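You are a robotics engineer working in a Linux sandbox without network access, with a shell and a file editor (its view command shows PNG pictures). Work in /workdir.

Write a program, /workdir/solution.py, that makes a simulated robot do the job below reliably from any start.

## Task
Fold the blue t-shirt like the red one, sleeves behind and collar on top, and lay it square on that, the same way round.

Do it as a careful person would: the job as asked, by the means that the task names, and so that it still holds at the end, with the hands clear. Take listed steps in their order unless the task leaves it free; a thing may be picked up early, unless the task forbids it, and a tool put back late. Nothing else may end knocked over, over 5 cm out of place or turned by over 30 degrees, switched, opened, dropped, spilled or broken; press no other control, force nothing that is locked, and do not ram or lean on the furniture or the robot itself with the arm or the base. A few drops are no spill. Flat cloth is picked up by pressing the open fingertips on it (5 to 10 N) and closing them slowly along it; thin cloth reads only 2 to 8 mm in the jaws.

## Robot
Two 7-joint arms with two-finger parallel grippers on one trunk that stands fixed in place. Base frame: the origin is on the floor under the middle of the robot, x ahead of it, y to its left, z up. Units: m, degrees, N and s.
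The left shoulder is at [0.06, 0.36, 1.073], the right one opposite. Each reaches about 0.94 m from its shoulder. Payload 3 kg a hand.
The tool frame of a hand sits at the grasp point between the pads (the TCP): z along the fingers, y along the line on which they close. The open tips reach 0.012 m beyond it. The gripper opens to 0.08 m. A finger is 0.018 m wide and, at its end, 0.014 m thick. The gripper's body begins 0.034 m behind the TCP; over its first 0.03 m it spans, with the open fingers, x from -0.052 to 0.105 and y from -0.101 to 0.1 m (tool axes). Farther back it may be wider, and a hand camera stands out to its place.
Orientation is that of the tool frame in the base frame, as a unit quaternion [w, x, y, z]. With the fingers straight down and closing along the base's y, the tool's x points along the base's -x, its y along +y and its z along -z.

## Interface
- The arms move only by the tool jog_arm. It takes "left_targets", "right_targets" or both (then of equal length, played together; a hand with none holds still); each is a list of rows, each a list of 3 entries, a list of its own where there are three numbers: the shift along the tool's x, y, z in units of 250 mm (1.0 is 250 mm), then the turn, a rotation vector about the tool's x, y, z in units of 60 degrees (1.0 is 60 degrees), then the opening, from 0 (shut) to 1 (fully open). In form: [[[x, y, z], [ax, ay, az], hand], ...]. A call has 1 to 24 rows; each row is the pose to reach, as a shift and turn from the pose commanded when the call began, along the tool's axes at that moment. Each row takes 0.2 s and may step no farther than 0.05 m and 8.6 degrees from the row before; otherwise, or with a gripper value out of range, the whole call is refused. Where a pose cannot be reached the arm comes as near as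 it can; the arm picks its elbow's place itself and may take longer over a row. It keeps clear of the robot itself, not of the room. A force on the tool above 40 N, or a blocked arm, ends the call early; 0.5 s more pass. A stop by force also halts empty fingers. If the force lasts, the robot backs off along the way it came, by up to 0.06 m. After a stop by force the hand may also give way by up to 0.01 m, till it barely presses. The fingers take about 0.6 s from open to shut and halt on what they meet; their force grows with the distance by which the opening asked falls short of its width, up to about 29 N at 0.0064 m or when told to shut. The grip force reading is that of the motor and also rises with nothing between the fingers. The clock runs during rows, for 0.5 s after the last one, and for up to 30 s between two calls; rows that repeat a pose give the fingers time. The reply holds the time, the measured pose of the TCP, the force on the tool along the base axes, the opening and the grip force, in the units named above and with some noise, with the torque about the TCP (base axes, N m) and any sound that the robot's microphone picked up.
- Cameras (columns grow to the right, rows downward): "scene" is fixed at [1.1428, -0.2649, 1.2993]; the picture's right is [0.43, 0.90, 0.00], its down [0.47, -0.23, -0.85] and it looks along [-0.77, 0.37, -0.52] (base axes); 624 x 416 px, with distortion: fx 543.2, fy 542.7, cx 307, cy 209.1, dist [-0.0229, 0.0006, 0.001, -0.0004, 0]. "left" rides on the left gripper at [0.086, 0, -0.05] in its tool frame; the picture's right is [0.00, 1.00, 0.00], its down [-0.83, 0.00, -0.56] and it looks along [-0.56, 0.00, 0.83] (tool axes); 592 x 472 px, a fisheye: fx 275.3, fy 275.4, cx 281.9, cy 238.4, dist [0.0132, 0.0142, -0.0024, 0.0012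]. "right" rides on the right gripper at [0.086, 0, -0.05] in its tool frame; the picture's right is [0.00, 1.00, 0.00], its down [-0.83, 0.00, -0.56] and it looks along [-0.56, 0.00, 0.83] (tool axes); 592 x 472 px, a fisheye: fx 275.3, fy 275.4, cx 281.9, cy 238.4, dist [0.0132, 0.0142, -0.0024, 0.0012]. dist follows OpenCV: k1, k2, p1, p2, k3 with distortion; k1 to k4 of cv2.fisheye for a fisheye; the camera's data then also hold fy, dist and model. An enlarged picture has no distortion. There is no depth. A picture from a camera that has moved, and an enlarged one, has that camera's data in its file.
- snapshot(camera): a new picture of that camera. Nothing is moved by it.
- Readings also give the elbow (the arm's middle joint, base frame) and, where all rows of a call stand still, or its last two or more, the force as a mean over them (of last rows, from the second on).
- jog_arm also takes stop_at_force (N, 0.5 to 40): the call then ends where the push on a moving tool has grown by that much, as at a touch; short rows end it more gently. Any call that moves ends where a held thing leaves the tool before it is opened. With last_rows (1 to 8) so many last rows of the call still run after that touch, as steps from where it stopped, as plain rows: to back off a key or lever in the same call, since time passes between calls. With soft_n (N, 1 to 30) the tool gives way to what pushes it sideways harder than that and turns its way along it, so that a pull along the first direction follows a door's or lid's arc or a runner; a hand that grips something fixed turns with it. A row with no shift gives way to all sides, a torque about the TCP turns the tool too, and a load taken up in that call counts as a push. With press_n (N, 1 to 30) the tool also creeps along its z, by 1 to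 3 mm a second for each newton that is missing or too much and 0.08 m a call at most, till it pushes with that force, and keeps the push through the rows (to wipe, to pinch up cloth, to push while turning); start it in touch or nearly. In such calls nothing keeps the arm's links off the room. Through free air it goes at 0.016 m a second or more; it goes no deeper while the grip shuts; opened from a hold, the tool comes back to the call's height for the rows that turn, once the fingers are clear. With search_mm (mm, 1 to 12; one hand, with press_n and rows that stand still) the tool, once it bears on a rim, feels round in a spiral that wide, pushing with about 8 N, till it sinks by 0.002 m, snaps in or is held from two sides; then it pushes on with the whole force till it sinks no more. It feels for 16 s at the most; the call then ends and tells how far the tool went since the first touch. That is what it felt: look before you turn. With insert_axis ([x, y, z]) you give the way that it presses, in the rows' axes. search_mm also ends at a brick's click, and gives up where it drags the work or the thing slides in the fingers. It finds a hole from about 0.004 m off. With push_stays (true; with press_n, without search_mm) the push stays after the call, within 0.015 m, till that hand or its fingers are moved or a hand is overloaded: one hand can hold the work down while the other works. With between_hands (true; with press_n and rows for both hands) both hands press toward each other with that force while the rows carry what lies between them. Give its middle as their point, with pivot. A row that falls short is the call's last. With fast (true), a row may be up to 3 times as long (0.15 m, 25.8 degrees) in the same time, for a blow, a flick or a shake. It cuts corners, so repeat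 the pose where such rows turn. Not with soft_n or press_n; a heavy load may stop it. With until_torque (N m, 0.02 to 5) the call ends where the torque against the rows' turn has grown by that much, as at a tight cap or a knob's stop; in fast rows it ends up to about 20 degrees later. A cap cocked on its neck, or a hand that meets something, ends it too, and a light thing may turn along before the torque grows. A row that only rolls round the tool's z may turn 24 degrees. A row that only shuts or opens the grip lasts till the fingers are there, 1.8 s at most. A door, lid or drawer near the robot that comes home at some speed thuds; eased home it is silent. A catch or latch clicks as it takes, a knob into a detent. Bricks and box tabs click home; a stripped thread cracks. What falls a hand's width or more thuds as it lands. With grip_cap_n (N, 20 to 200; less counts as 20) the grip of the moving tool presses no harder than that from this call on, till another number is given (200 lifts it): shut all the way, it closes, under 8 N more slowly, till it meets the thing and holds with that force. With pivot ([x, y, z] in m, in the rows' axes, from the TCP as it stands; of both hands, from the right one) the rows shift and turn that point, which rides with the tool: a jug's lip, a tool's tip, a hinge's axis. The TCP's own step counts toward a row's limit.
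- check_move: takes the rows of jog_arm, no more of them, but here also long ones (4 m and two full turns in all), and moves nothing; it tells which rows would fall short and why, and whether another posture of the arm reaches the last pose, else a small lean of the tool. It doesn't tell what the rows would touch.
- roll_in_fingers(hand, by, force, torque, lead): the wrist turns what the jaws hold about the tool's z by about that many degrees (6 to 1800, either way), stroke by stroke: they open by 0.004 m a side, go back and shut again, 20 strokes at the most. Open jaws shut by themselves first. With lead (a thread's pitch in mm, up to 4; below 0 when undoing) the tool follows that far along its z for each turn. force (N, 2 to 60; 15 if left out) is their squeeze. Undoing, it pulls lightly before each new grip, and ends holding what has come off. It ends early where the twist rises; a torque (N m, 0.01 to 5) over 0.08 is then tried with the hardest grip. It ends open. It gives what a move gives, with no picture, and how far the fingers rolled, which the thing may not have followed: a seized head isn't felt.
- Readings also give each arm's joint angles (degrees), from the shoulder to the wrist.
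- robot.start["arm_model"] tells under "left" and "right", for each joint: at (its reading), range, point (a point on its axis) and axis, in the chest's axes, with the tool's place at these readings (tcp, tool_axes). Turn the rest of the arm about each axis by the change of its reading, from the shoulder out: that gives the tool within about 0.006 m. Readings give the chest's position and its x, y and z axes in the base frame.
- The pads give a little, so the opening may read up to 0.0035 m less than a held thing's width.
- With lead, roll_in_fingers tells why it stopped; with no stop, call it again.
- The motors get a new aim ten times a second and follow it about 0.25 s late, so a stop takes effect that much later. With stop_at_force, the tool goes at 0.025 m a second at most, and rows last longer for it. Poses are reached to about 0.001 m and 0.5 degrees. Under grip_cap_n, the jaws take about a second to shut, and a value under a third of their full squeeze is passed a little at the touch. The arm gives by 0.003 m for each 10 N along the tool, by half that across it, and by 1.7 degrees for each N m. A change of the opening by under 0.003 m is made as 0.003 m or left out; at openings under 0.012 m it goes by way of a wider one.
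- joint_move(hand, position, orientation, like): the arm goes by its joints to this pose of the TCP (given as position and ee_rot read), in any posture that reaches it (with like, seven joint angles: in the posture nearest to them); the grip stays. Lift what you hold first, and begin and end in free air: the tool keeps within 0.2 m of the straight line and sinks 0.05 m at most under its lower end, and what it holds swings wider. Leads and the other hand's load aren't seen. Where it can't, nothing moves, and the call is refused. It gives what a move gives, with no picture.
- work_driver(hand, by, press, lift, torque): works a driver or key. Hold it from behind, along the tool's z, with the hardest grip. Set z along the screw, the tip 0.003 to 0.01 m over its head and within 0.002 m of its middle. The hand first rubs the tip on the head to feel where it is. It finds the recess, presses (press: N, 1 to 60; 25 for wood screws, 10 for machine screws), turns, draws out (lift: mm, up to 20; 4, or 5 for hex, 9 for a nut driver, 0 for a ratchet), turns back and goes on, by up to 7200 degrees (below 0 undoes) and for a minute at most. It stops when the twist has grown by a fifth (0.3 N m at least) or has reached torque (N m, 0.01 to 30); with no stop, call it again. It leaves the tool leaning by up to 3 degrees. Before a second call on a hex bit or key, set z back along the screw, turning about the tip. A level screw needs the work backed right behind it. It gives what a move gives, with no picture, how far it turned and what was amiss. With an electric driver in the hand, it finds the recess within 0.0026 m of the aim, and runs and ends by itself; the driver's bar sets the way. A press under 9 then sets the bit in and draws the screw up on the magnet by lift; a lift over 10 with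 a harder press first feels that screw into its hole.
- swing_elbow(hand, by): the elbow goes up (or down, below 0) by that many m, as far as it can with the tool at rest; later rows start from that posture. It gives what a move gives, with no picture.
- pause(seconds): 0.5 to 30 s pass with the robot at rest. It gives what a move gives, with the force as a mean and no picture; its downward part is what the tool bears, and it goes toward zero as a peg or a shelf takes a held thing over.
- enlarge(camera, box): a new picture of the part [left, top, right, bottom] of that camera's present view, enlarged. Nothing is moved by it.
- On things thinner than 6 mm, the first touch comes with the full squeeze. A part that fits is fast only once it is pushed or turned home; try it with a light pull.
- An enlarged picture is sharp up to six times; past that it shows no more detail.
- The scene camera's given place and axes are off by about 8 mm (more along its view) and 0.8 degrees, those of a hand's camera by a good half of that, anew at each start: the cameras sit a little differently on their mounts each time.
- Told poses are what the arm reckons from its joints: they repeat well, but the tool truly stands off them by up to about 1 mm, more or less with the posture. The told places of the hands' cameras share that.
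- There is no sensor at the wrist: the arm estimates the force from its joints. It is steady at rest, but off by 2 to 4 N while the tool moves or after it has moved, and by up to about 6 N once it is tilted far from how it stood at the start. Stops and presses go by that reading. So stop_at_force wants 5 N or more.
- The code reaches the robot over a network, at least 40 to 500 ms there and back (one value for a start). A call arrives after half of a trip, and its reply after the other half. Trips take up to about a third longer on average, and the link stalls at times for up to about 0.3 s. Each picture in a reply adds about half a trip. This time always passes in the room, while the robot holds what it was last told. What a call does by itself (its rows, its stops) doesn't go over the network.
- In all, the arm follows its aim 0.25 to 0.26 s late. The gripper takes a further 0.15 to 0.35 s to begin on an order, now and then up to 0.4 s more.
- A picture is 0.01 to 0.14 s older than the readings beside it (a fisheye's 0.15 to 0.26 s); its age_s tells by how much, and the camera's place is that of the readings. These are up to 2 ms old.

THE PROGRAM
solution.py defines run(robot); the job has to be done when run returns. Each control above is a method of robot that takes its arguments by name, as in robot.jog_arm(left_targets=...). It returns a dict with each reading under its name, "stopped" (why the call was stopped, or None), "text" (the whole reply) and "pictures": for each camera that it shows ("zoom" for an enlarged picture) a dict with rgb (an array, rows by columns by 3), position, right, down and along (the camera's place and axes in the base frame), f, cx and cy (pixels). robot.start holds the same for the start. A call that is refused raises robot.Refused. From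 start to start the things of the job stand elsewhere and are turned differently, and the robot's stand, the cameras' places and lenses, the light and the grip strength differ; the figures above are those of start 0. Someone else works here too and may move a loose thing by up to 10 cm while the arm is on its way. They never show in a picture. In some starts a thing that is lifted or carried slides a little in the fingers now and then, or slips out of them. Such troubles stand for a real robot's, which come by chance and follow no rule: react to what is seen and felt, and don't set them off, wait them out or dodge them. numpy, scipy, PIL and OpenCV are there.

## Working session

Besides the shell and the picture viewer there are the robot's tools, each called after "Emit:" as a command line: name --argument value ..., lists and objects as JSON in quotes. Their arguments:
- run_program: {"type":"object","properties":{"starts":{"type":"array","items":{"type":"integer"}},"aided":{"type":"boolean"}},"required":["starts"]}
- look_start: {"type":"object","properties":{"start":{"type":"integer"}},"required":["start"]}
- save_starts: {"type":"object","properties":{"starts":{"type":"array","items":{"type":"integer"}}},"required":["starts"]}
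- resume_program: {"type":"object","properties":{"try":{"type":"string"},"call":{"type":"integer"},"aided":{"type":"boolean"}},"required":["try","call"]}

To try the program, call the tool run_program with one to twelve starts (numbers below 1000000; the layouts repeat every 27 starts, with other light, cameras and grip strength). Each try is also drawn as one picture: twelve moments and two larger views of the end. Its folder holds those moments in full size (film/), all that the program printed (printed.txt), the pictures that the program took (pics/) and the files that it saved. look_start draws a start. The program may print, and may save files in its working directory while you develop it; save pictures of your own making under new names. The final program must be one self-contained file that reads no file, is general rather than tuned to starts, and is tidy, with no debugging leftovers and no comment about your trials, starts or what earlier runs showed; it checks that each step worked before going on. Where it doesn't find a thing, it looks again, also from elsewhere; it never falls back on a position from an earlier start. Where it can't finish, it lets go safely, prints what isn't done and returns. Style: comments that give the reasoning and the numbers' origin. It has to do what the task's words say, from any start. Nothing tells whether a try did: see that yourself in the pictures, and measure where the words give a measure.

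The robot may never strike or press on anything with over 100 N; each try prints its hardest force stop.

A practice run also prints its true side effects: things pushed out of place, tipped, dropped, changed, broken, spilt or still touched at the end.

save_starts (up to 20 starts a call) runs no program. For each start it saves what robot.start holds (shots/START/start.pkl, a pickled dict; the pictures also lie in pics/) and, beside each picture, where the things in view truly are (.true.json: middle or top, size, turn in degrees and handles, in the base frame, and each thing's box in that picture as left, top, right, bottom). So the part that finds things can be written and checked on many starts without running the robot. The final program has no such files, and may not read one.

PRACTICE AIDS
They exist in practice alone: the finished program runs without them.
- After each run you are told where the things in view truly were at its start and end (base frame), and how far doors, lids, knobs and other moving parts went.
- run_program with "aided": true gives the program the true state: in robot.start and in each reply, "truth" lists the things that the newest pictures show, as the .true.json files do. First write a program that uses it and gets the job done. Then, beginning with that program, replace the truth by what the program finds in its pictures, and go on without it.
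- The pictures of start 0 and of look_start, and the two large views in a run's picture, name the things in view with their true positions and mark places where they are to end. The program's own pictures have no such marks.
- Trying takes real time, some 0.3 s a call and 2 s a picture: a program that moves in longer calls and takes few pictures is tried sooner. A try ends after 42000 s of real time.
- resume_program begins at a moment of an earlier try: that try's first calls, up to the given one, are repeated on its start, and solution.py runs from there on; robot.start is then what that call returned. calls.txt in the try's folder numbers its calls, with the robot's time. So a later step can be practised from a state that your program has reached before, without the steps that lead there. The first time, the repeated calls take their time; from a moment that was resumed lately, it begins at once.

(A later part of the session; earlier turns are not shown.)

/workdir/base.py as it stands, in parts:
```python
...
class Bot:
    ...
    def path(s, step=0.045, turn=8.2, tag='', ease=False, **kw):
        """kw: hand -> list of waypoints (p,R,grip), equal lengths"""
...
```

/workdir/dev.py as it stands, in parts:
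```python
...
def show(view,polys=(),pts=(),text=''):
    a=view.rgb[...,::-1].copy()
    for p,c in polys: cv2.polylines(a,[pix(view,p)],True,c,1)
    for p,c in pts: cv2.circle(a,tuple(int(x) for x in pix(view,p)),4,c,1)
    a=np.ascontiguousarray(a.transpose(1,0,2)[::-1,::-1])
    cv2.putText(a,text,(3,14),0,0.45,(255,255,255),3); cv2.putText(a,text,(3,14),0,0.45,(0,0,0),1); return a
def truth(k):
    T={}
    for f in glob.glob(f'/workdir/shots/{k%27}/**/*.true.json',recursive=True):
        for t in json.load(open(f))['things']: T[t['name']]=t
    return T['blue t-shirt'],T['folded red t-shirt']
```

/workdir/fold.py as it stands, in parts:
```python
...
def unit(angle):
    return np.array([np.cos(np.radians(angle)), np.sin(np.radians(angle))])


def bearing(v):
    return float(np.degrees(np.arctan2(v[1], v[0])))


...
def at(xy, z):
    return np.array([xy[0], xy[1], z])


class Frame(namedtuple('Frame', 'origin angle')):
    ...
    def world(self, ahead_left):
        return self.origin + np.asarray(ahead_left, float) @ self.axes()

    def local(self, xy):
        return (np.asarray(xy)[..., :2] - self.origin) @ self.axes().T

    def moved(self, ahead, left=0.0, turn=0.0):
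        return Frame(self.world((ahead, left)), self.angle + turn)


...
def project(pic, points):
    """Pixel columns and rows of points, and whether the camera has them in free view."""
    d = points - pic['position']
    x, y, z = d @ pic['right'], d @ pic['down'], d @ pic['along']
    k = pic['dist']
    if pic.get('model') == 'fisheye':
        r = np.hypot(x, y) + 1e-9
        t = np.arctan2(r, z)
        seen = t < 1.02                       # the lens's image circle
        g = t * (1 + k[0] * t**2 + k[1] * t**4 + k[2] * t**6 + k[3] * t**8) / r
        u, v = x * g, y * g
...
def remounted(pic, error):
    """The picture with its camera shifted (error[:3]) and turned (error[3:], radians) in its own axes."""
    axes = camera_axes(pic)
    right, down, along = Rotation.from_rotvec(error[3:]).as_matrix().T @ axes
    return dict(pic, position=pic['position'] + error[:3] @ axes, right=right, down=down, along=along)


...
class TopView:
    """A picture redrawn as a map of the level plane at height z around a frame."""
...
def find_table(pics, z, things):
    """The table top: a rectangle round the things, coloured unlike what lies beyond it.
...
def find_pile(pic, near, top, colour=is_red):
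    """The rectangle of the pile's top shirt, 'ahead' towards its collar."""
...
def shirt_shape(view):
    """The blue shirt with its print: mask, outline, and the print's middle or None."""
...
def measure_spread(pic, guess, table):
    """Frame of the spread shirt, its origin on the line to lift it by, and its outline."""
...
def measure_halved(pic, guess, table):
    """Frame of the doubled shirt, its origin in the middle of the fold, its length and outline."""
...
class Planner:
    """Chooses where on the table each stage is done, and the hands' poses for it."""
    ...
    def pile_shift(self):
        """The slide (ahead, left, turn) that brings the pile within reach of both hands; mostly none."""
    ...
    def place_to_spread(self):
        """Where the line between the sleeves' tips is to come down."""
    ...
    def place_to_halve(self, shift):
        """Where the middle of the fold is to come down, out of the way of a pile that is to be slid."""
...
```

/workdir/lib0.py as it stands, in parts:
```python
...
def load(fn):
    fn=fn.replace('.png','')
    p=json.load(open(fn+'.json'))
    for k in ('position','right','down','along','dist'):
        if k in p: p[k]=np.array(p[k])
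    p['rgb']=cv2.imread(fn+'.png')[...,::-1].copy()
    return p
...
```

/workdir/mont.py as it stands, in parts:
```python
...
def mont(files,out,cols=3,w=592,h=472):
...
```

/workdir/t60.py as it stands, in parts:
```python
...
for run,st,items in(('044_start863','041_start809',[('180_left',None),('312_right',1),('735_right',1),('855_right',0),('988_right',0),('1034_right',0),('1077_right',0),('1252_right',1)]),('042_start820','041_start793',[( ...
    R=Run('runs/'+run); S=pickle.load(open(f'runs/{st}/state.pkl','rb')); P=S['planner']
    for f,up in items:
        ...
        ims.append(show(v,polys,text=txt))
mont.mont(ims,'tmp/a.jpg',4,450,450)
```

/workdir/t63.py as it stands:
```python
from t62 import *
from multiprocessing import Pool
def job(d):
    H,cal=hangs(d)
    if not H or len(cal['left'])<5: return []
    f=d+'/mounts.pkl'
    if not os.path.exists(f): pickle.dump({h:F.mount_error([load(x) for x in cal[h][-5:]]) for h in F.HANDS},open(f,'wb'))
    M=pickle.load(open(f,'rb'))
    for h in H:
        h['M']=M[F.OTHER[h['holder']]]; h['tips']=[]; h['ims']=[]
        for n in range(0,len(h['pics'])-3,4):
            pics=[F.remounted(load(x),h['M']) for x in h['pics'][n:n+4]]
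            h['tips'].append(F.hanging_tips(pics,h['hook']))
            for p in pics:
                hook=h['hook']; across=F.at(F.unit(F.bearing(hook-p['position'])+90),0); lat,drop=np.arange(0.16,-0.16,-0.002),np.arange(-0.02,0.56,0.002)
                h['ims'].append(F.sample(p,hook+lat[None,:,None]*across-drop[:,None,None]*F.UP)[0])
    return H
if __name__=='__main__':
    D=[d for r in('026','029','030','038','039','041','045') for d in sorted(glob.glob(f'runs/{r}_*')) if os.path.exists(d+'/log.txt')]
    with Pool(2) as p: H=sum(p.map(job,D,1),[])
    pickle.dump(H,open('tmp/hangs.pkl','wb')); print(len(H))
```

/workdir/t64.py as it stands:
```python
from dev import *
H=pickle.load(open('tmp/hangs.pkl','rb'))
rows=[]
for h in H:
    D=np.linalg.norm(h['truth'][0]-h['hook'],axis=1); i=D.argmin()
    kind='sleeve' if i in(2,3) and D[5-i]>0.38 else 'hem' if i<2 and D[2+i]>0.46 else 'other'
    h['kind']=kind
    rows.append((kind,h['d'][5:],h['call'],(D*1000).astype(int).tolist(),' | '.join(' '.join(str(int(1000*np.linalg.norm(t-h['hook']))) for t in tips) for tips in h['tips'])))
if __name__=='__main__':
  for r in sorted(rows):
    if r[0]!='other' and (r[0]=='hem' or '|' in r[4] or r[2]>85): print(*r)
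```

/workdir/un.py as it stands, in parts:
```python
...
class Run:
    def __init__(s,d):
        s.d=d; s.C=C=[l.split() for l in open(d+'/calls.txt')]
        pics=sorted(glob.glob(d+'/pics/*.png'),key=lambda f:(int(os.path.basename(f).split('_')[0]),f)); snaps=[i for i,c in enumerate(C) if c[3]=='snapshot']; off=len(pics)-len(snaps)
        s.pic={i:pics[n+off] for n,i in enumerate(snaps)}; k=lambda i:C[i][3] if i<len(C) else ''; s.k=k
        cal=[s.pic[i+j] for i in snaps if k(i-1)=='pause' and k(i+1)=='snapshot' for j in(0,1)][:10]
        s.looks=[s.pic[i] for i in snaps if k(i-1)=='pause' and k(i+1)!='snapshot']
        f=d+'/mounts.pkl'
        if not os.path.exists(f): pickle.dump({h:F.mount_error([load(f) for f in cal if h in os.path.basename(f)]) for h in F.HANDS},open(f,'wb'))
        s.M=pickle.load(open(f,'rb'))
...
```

```bash
cd /workdir && for r in 026 029 030 038 039 041 042 043 044 045; do echo $r $(ls runs/${r}_*/pics/*.png 2>/dev/null| wc -l); done; find runs -name mounts.pkl -size 0 -delete
sed -i "s/if not H or len(cal\['left'\])<5: return \[\]/if not H or len(cal['left'])<5 or not os.path.exists(cal['left'][-1]): return []/" t63.py; time OMP_NUM_THREADS=1 python3 t63.py; python3 t64.py
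```

```text
026 0
029 521
030 328
038 413
039 480
041 499
042 655
043 488
044 751
045 1047
124
hem 029_start439 229 [33, 241, 485, 359, 434] 460
hem 045_start932 271 [17, 250, 483, 342, 425] 480 460 | 483 458 | 477 329 | 480 476 341
hem 045_start933 170 [19, 264, 494, 329, 418] 495 407 | 487 405 | 500 | 491
hem 045_start933 258 [15, 282, 503, 327, 429] 495 | 502 | 503 | 505 | 494
hem 045_start935 177 [278, 27, 312, 490, 411] 488 | 483 | 488 445 | 485 405
hem 045_start935 265 [275, 17, 310, 494, 418] 485 448 | 488 451 | 490 449 | 489
hem 045_start935 377 [245, 24, 351, 488, 427] 483 449 | 483 452 | 448 | 506 | 466
hem 045_start935 478 [252, 25, 340, 487, 426] 471 425 | 482 421 | 479 | 484
hem 045_start939 214 [30, 276, 498, 318, 413] 493 442 | 496 442 409 | 494 | 496
hem 045_start944 175 [28, 264, 483, 317, 417] 472 411 | 487 | 481 413 | 482
hem 045_start944 331 [25, 267, 496, 327, 417] 493 | 491 466 | 492 | 498 | 492 443
hem 045_start944 433 [22, 252, 498, 347, 440] 497 430 | 496 431 | 498 | 494 333
hem 045_start952 158 [266, 17, 350, 500, 450] 493 460 453
sleeve 029_start439 184 [517, 360, 20, 472, 235] 514 | 514 | 516 | 515
sleeve 029_start439 247 [466, 300, 41, 400, 173] 467 | 459
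sleeve 030_start547 198 [495, 335, 22, 472, 232] 500 479
sleeve 039_start756 55 [349, 500, 467, 9, 240] 506 475 470 | 502 476
sleeve 039_start772 71 [486, 317, 24, 453, 204] 481 459 | 480 465
sleeve 041_start797 70 [349, 502, 466, 10, 240] 501 479 | 502 475
sleeve 041_start802 127 [354, 507, 472, 14, 239] 507 485
sleeve 045_start863 177 [445, 292, 27, 460, 240] 461 441
sleeve 045_start863 194 [333, 491, 462, 21, 230] 486 472
sleeve 045_start930 183 [487, 325, 1, 463, 228] 481 | 483 466
sleeve 045_start932 102 [334, 496, 468, 11, 243] 496 477
sleeve 045_start933 102 [346, 507, 484, 13, 252] 506 | 507 495
sleeve 045_start933 153 [459, 293, 36, 447, 205] 458 457
sleeve 045_start933 214 [490, 336, 27, 394, 139] 491 | 493 | 494 | 496
sleeve 045_start935 221 [345, 492, 423, 38, 183] 489 433 | 486 | 489 428 | 489
sleeve 045_start935 333 [355, 517, 469, 11, 234] 515 | 513 | 515 | 516
sleeve 045_start935 434 [314, 478, 433, 43, 207] 472 436 | 476 437 | 476 438 | 474 439
sleeve 045_start939 170 [472, 302, 10, 451, 222] 466 | 467 | 469 454 | 468 459
sleeve 045_start939 258 [500, 332, 26, 459, 221] 494 462
sleeve 045_start941 114 [336, 498, 477, 12, 247] 495 484
sleeve 045_start941 156 [453, 288, 43, 453, 219] 455 449
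sleeve 045_start941 173 [331, 490, 468, 15, 231] 484 471
sleeve 045_start944 131 [489, 348, 31, 439, 196] 484 | 485 | 486 | 484
sleeve 045_start944 219 [495, 315, 27, 463, 238] 486 463
sleeve 045_start944 287 [503, 347, 12, 455, 211] 499 460 | 501 | 505 | 505
sleeve 045_start944 389 [488, 327, 33, 436, 200] 480 438 | 483 436 | 481 437 | 481
sleeve 045_start946 242 [498, 335, 25, 478, 254] 494 483
sleeve 045_start952 114 [332, 489, 441, 23, 201] 491 445 | 487 447 | 488 446 | 492 471
sleeve 045_start952 213 [357, 510, 485, 7, 240] 506 480 | 509 456 | 510
sleeve 045_start956 102 [345, 502, 481, 8, 245] 497 | 497 484
sleeve 045_start956 153 [506, 346, 15, 480, 238] 499 484
real	0m15.238s
user	0m22.905s
sys	0m1.549s
```

```bash
cd /workdir && cat > t65.py <<'E'
from t64 import *
import sys
want=[('933',214),('935',221),('935',333),('935',434),('944',131),('944',287),('944',389),('952',114),('439',184),('935',265),('944',331),('932',102)]
ims=[]
for k,c in want:
    h=[h for h in H if h['d'].endswith(k) and h['call']==c][0]
    for j in range(4):
        n=min(4*j,len(h['ims'])-4+j if len(h['ims'])==4 else 99); n=min(n,len(h['ims'])-1)
        a=np.ascontiguousarray((255*(h['ims'][n][...,::-1]/255.)**0.6).astype('u1'))
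        p=F.remounted(load(h['pics'][n]),h['M']); hook=h['hook']; fw=F.at(F.unit(F.bearing(hook-p['position'])),0); across=F.at(F.unit(F.bearing(hook-p['position'])+90),0)
        for t,col in zip(h['truth'][n],[(0,255,255),(0,255,255),(0,0,255),(0,0,255),(0,255,0)]):
            r=t-p['position']; q=p['position']+r*((hook-p['position'])@fw)/(r@fw)-hook
            cv2.circle(a,(int((0.16-q@across)/0.002),int((-q[2]+0.02)/0.002)),2,col,-1)
        if j==0: cv2.putText(a,f'{k} {c} {h["kind"]}',(2,14),0,0.5,(0,0,255),2)
        ims.append(a)
mont.mont(ims,'tmp/a.jpg',12,160,290)
E
python3 t65.py
```

```text
(no output)
```

View /workdir/tmp/a.jpg

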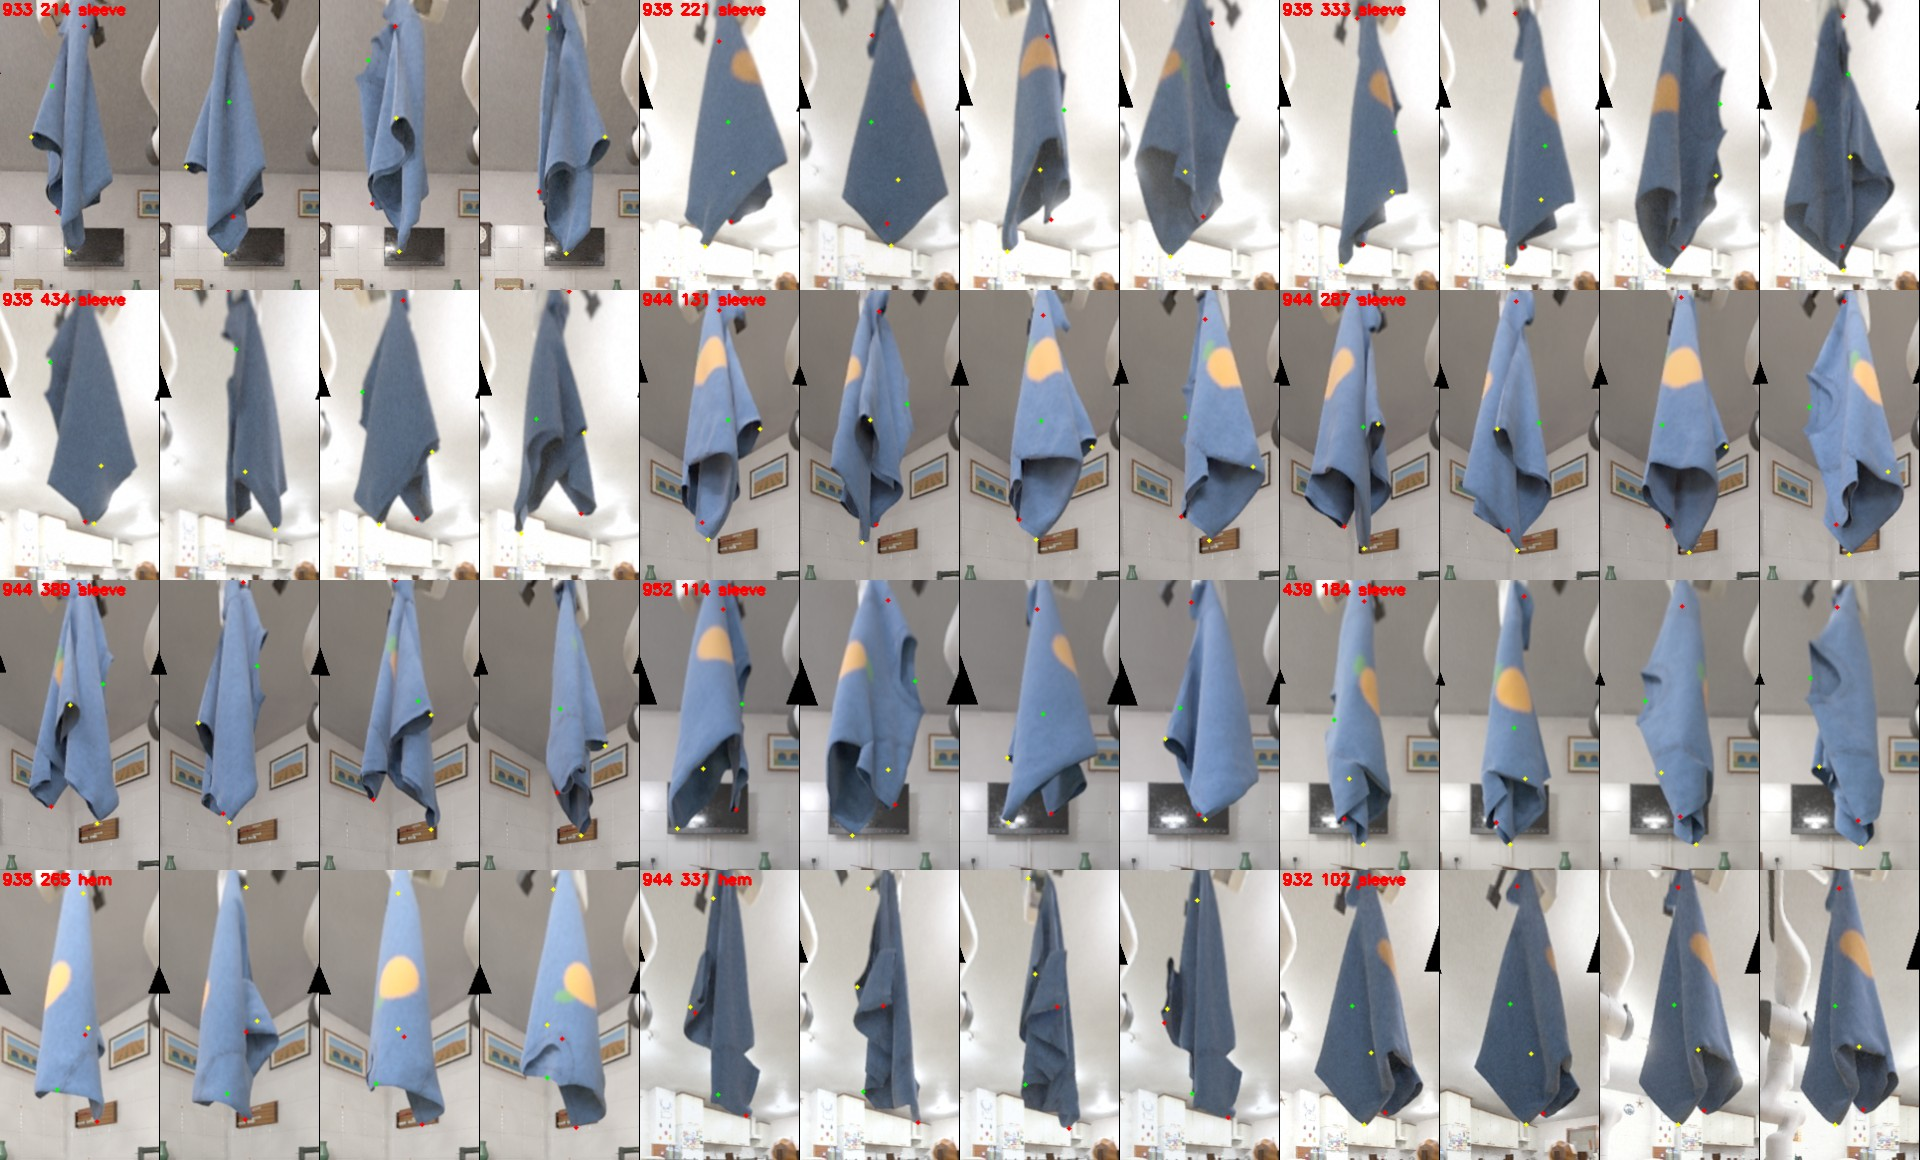

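```bash
cd /workdir && grep -n "def shirt_shape" -A32 fold.py; grep -n "def flap_hides_front" -B32 -A24 fold.py; cat t53.py | head -40
```

```text
357:def shirt_shape(view):
358-    """The blue shirt with its print: mask, outline, and the print's middle or None."""
359-    blue, red = is_blue(view.rgb), is_red(view.rgb)
360-    r, g, b = channels(view.rgb)
361-    # The print lies within the shirt's hull. It is much more saturated than wood, except in
362-    # an overexposed picture, where it still makes a hole or a narrow bay in the cloth.
363-    within = cv2.fillConvexPoly(np.zeros(blue.shape, 'u1'), cv2.convexHull(main_blob(blue, 4)[1]), 1) > 0
364-    cloth = blue | within & (g > 1.1 * r)     # with the print's green leaf
365-    warm = within & ~cloth & ~grown(red, 2) & (r > 1.2 * b)
366-    vivid = opened(warm & (b / r < 0.72 * np.median((b / r)[view.seen & ~within & ~red])), 3)
367-    orange, middle = vivid | opened(warm & main_blob(cloth & within, 20)[0], 3), None
368-    if orange.any() and view.area(disc := main_blob(orange)[0]) > 0.3 * np.pi / 4 * DISC**2:
369-        vivid, middle = vivid | disc, fit_disc(view, disc)
370-    return *view.blob(cloth | grown(vivid, 4) & within), middle
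371-
372-
373-def fit_disc(view, orange):
374-    """Middle of the print, of which a part may be folded away."""
375-    rim = view.blob(orange)[1]
376-    centre = rim.mean(0)
377-    for tolerance in (0.02, 0.01, 0.006, 0.004, 0.004):
378-        d = rim - centre
379-        r = np.linalg.norm(d, axis=1)
380-        on = r > np.percentile(r, 75) - tolerance      # a cut-off side lies inside the circle
381-        # The last row holds the radius loosely to the known one.
382-        terms = np.r_[np.c_[d[on] / r[on, None], np.ones(on.sum())], [[0, 0, 4]]]
383-        centre = centre + np.linalg.lstsq(terms, np.r_[r[on], 4 * DISC / 2], rcond=None)[0][:2]
384-    return centre
385-
386-
387-def find_corners(outline):
388-    """Corners of a lying shirt as (misfit, tip, direction into the cloth), likely cuff tips first."""
389-    if cv2.contourArea(outline.astype('f4'), True) < 0:
412-    return sorted(found, key=lambda corner: corner[0])
413-
414-
415-def grooves(view, blob):
416-    """How much darker than its surroundings each spot of a shirt is: seams and edges of folds."""
417-    shade = cv2.GaussianBlur(np.log(view.rgb.astype('f4').sum(-1) + 24), (0, 0), 1.2)
418-    return np.minimum(cv2.morphologyEx(shade, cv2.MORPH_BLACKHAT, disc_kernel(5)), 0.08) * shrunk(blob, 3)
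419-
420-
421-def find_neck(view, blob, guess, within=0.05):
422-    """Lowest point of the collar's front seam, a dark arc, near a guess; or None.
423-
424-    The view must have the shirt's axes and a step of 1 mm.
425-    """
426-    arc = np.zeros((141, 141), 'f4')          # the lowest 40 mm of the seam, which is 100 mm wide there
427-    cv2.ellipse(arc, (70 + 72, 70), (72, 56), 0, 117, 243, 1.0, 2)
428-    arc = cv2.GaussianBlur(arc, (0, 0), 1.5) - cv2.GaussianBlur(arc, (0, 0), 7)
429-    match = cv2.filter2D(grooves(view, blob), -1, arc / np.abs(arc).sum())
430-    match *= np.linalg.norm(view.xy - guess, axis=-1) < within
431-    if match.max() < 0.009:                   # the seam gives about 0.02
432-        return None
433-    return view.xy[np.unravel_index(match.argmax(), match.shape)]
434-
435-
436-def collar_on_top(view, blob, frame, ahead):
437-    """Where in a frame the collar's seam is; it has to be near the frame's middle line, so far ahead."""
438-    neck = find_neck(view, blob, frame.world((ahead, 0)))
439-    if neck is None:
440-        raise Failed('the collar does not show')
441-    return frame.local(neck)
442-
443-
444:def flap_hides_front(pic, edge, z):
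445-    """Whether the shoulders lie folded over the print, about the line across a frame's origin.
446-
447-    Their edge then crosses the body, and they show the back of the collar, not its deep front seam.
448-    """
449-    view = TopView(pic, edge.moved(0, 0, 180), z, 0.3)
450-    blob = main_blob(is_blue(view.rgb))[0]
451-    below, across = np.moveaxis(view.local, -1, 0)
452-    lines = cv2.GaussianBlur(grooves(view, blob) * (np.abs(below - 0.095) < 0.055), (0, 0), sigmaX=1, sigmaY=4)
453-    darkest = np.median(lines.max(1)[np.abs(np.abs(across[:, 0]) - 0.095) < 0.035])
454-    # That edge gives 0.08, the weave and soft folds 0.04 at the most.
455-    return darkest > 0.058 and find_neck(view, blob, edge.world((-0.035, 0)), 0.035) is None
456-
457-
458-def measure_spread(pic, guess, table):
459-    """Frame of the spread shirt, its origin on the line to lift it by, and its outline."""
460-    view = TopView(pic, guess, table.top + LAYER, 0.34)
461-    _, outline, disc = shirt_shape(view)
462-    # The side seams run straight from the armpits, just below the print, to the table's edge.
463-    frame = guess.moved(0.03) if disc is None else Frame(disc, guess.angle)
464-    sides, armpits, rim = [], [], frame.local(outline)
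465-    for side in (1, -1):
466-        ends = [e for e in np.arange(-0.08, -0.16, -0.005)
467-                if table.outside(frame.world((e, side * BODY / 2))) < 0]
468-        offset, slope = edge_line(outline, frame, side, min(ends, default=-0.08), -0.03)
from dev import *
d='runs/042_start820/pics/'
P=sorted(glob.glob(d+'*.png'))
cal=[load(f) for f in P[6:16] if 'left' in f]; print([os.path.basename(f) for f in P[6:16]])
m=F.mount_error(cal); print(m)
L=lambda f:F.remounted(load(d+f),m)
ims=[]
for a,b in(('136_left.png','167_left.png'),('587_left.png','616_left.png'),('951_left.png','979_left.png')):
    pile=F.find_pile(L(a),np.array([0.473,0.329]),0.7665); print(pile)
    print(F.measure_parcel(L(b),pile))
    v=F.TopView(L(b),pile.frame,pile.top+0.02,0.2); o=F.shirt_shape(v)[1]; r=pile.frame.local(o); print((r.min(0)+pile.half).round(3),(r.max(0)-pile.half).round(3),np.round(cv2.minAreaRect(r.astype('f4'))[1],3),cv2.minAreaRect(r.astype('f4'))[2])
    ims.append(show(v,[(rect(pile),(0,255,255))],text=b))
v=F.TopView(L(a),pile.frame,pile.top-0.015,0.2); ims.append(show(v,[(rect(pile),(0,255,255))],text=a))
mont.mont(ims,'tmp/a.jpg',4,400,400)
print(truth(820)[1])
S=pickle.load(open('runs/041_start793/snaps.pkl','rb')); print(S[-1][0],[t for t in S[-1][2]['truth'] if 'shirt' in t['name']])
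```

```bash
cd /workdir && cat > t66.py <<'E'
"""all spread looks with planner state recomputed offline"""
from un import *
from multiprocessing import Pool
def job(d):
    try:
        R=Run(d); k=int(d.split('start')[1].split('_')[0]); b,r=truth(k); things=np.array([b['centre'][:2],r['centre'][:2]])
        if os.path.exists(d+'/state.pkl'):
            S=pickle.load(open(d+'/state.pkl','rb')); table,places=S['planner'].table,S['places']
        else:
            snaps=sorted(R.pic); pair=[i for i in snaps if R.k(i-1)=='jog_arm' and R.k(i+1)=='snapshot' and R.k(i+2)!='snapshot'][0]
            table=F.find_table([R.L(R.pic[pair]),R.L(R.pic[pair+1])],0.7295,things)
            pile=F.find_pile(R.L(R.looks[0]),things[1],0.7665); P=F.Planner(table,pile)
            places=P.place_to_spread()[1],P.place_to_halve(P.pile_shift())[1]
        return d,table,places,R.looks
    except Exception as e: print(d,repr(e))
if __name__=='__main__':
    D=[d for r in('038','039','041','042','043','044','045') for d in sorted(glob.glob(f'runs/{r}_*'))]
    with Pool(2) as p: H=[x for x in p.map(job,D,1) if x]
    pickle.dump(H,open('tmp/lays.pkl','wb')); print(len(H))
E
time OMP_NUM_THREADS=1 python3 t66.py
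cat > t67.py <<'E'
from un import *
H=pickle.load(open('tmp/lays.pkl','rb')); out=[]
for d,table,places,looks in H:
    R=Run(d)
    for i in range(3,len(looks)-2):
        g=places[0].moved(-0.1); pic=R.L(looks[i])
        try: fr,o=F.measure_spread(pic,g,table)
        except Exception: continue
        g2=places[1].moved(0.11); p2=R.L(looks[i+2])
        try: L=F.measure_halved(p2,g2,table)[1]
        except Exception as e:
            if 'askew' not in str(e): continue
            L=float(str(e).split('(')[1][:5])
        v=F.TopView(pic,g,table.top+F.LAYER,0.34); disc=F.shirt_shape(v)[2]
        out.append((d,looks[i],g,table,fr,disc,L)); print(d,os.path.basename(looks[i]),'none' if disc is None else fr.local(disc).round(3),round(L,3))
pickle.dump(out,open('tmp/spreads.pkl','wb'))
E
python3 t67.py
```

```text
82
runs/038_start680 110_right.png [0.05  0.002] 0.232
runs/038_start682 102_left.png [0.05 0.  ] 0.226
runs/038_start690 107_right.png [0.05  0.001] 0.224
runs/038_start694 101_right.png [0.05 0.  ] 0.222
runs/038_start695 101_left.png [0.06 0.  ] 0.24
runs/038_start707 109_right.png [0.05  0.001] 0.231
runs/038_start709 098_right.png [0.05  0.001] 0.223
runs/038_start717 109_right.png [0.06  0.001] 0.233
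runs/038_start736 095_right.png [0.05  0.001] 0.232
runs/039_start734 095_right.png [0.05  0.001] 0.235
runs/039_start744 098_right.png [0.05 0.  ] 0.232
runs/039_start748 094_right.png [0.05 0.  ] 0.232
runs/039_start756 106_right.png [0.05 0.  ] 0.224
runs/039_start757 096_right.png [0.05 0.  ] 0.22
runs/039_start758 094_right.png [0.05  0.001] 0.232
runs/039_start759 100_right.png [0.06 0.  ] 0.236
runs/039_start769 099_right.png [0.05 0.  ] 0.229
runs/039_start771 097_right.png [0.05  0.001] 0.234
runs/039_start772 124_right.png none 0.235
runs/039_start775 100_right.png [0.05 0.  ] 0.231
runs/039_start779 094_right.png [0.05 0.  ] 0.224
runs/041_start787 106_right.png [0.05 0.  ] 0.232
runs/041_start788 103_right.png [0.05  0.001] 0.231
runs/041_start790 103_left.png [0.05  0.001] 0.235
runs/041_start793 111_right.png [0.05  0.002] 0.232
runs/041_start797 131_right.png [0.05  0.001] 0.228
runs/041_start798 110_right.png [0.05 0.  ] 0.231
runs/041_start799 103_right.png [0.05 0.  ] 0.225
runs/041_start802 178_right.png [0.05  0.001] 0.217
runs/041_start808 103_right.png [0.05 0.  ] 0.229
runs/041_start809 107_right.png [0.05  0.001] 0.231
runs/041_start815 113_right.png [0.05  0.001] 0.231
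runs/041_start817 111_right.png [0.05 0.  ] 0.238
runs/042_start820 109_right.png [0.06  0.001] 0.242
runs/042_start820 563_right.png none 0.243
runs/042_start820 833_right.png none 0.248
runs/042_start820 927_right.png [ 0.05  -0.002] 0.238
runs/042_start821 114_right.png [0.05  0.001] 0.232
runs/042_start822 103_right.png [0.05  0.001] 0.232
runs/042_start824 109_right.png [0.05 0.  ] 0.233
runs/042_start825 104_right.png [0.05 0.  ] 0.22
runs/042_start827 109_right.png [0.05  0.001] 0.23
runs/042_start828 103_right.png [0.05  0.001] 0.228
runs/042_start829 104_right.png [0.05 0.  ] 0.225
runs/042_start831 110_right.png [0.05  0.001] 0.231
runs/042_start832 113_right.png [0.05 0.  ] 0.226
runs/042_start842 109_right.png [0.05  0.001] 0.232
runs/042_start844 108_right.png [0.05  0.001] 0.226
runs/043_start830 122_right.png [0.054 0.001] 0.23
runs/043_start837 103_right.png [0.05  0.001] 0.225
runs/043_start843 108_right.png none 0.239
runs/043_start846 131_right.png [0.05  0.001] 0.23
runs/043_start847 109_right.png [0.05  0.001] 0.232
runs/043_start852 110_right.png [0.05 0.  ] 0.223
runs/043_start856 110_right.png [0.05  0.001] 0.223
runs/043_start869 115_right.png [0.05 0.  ] 0.225
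runs/043_start871 121_left.png [0.05  0.001] 0.22
runs/043_start874 109_right.png [0.05  0.001] 0.225
runs/043_start898 109_left.png [ 0.05 -0.  ] 0.226
runs/043_start925 123_right.png [0.05 0.  ] 0.228
runs/044_start838 121_right.png [0.05  0.001] 0.232
runs/044_start839 102_right.png [0.05  0.001] 0.228
runs/044_start840 107_right.png [0.053 0.001] 0.238
runs/044_start841 116_right.png [0.05 0.  ] 0.226
runs/044_start845 107_right.png [0.05  0.001] 0.227
runs/044_start850 109_right.png [0.05  0.001] 0.234
runs/044_start851 109_right.png [0.05  0.001] 0.224
runs/044_start853 111_right.png [0.05  0.001] 0.231
runs/044_start860 104_right.png [0.05 0.  ] 0.225
runs/044_start861 113_right.png [0.06 0.  ] 0.24
runs/044_start862 111_right.png [0.05  0.001] 0.226
runs/044_start863 113_right.png [0.05  0.001] 0.233
runs/045_start863 115_right.png [0.05  0.001] 0.232
runs/045_start863 257_right.png [0.05  0.001] 0.226
runs/045_start930 107_right.png [0.05  0.001] 0.223
runs/045_start930 253_right.png [ 0.05  -0.001] 0.23
runs/045_start932 154_right.png [0.05  0.001] 0.234
runs/045_start935 111_right.png [0.05 0.  ] 0.231
runs/045_start937 119_right.png [0.05  0.001] 0.226
runs/045_start939 105_right.png [0.05  0.001] 0.232
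runs/045_start939 321_right.png [ 0.05  -0.002] 0.234
runs/045_start941 231_right.png [0.05  0.001] 0.231
runs/045_start944 108_right.png none 0.252
runs/045_start944 280_right.png none 0.252
runs/045_start946 112_right.png [0.05  0.001] 0.233
runs/045_start946 307_right.png [ 0.05  -0.001] 0.233
runs/045_start956 211_right.png [ 0.05 -0.  ] 0.231
real	7m43.852s
user	14m59.624s
sys	0m9.655s
```

```bash
cd /workdir && cat > t68.py <<'E'
from un import *
S=pickle.load(open('tmp/spreads.pkl','rb')); ims=[]
for d,f,g,table,fr,disc,L in S:
    if disc is None or fr.local(disc)[0]>0.058:
        pic=Run(d).L(f); v=F.TopView(pic,fr,table.top+F.LAYER,0.27); f2,o=F.measure_spread(pic,g,table); rim=fr.local(o)
        tops=[rim[np.abs(rim[:,1]-y)<0.005,0].max(initial=0) for y in (0.137,-0.137)]
        print(d,disc is None,np.round(tops,3),round(L,3),'new',round(L-fr.local(f2.origin)[0],3))
        ims.append(show(v,[(fr.world([(0,.2),(0,-.2)]),(0,0,255)),(fr.world([(L-0.229,.2),(L-0.229,-.2)]),(0,255,0))],[(f2.world((x,y)),(0,255,255)) for x in(-0.017,0.017) for y in(0.137,-0.137)],f'{d[-3:]} {L:.3f}')[100:460])
mont.mont(ims,'tmp/a.jpg',3,540,360)
E
python3 t68.py
```

```text
runs/038_start695 False [0.127 0.099] 0.24 new 0.24
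runs/038_start717 False [0.124 0.105] 0.233 new 0.233
runs/039_start759 False [0.129 0.105] 0.236 new 0.236
runs/039_start772 True [0.107 0.105] 0.235 new 0.235
runs/042_start820 False [0.132 0.109] 0.242 new 0.242
runs/042_start820 True [0.107 0.122] 0.243 new 0.243
runs/042_start820 True [0.108 0.111] 0.248 new 0.248
runs/043_start843 True [0.137 0.124] 0.239 new 0.239
runs/044_start861 False [0.13  0.108] 0.24 new 0.24
runs/045_start944 True [0.14  0.126] 0.252 new 0.252
runs/045_start944 True [0.109 0.122] 0.252 new 0.252
```

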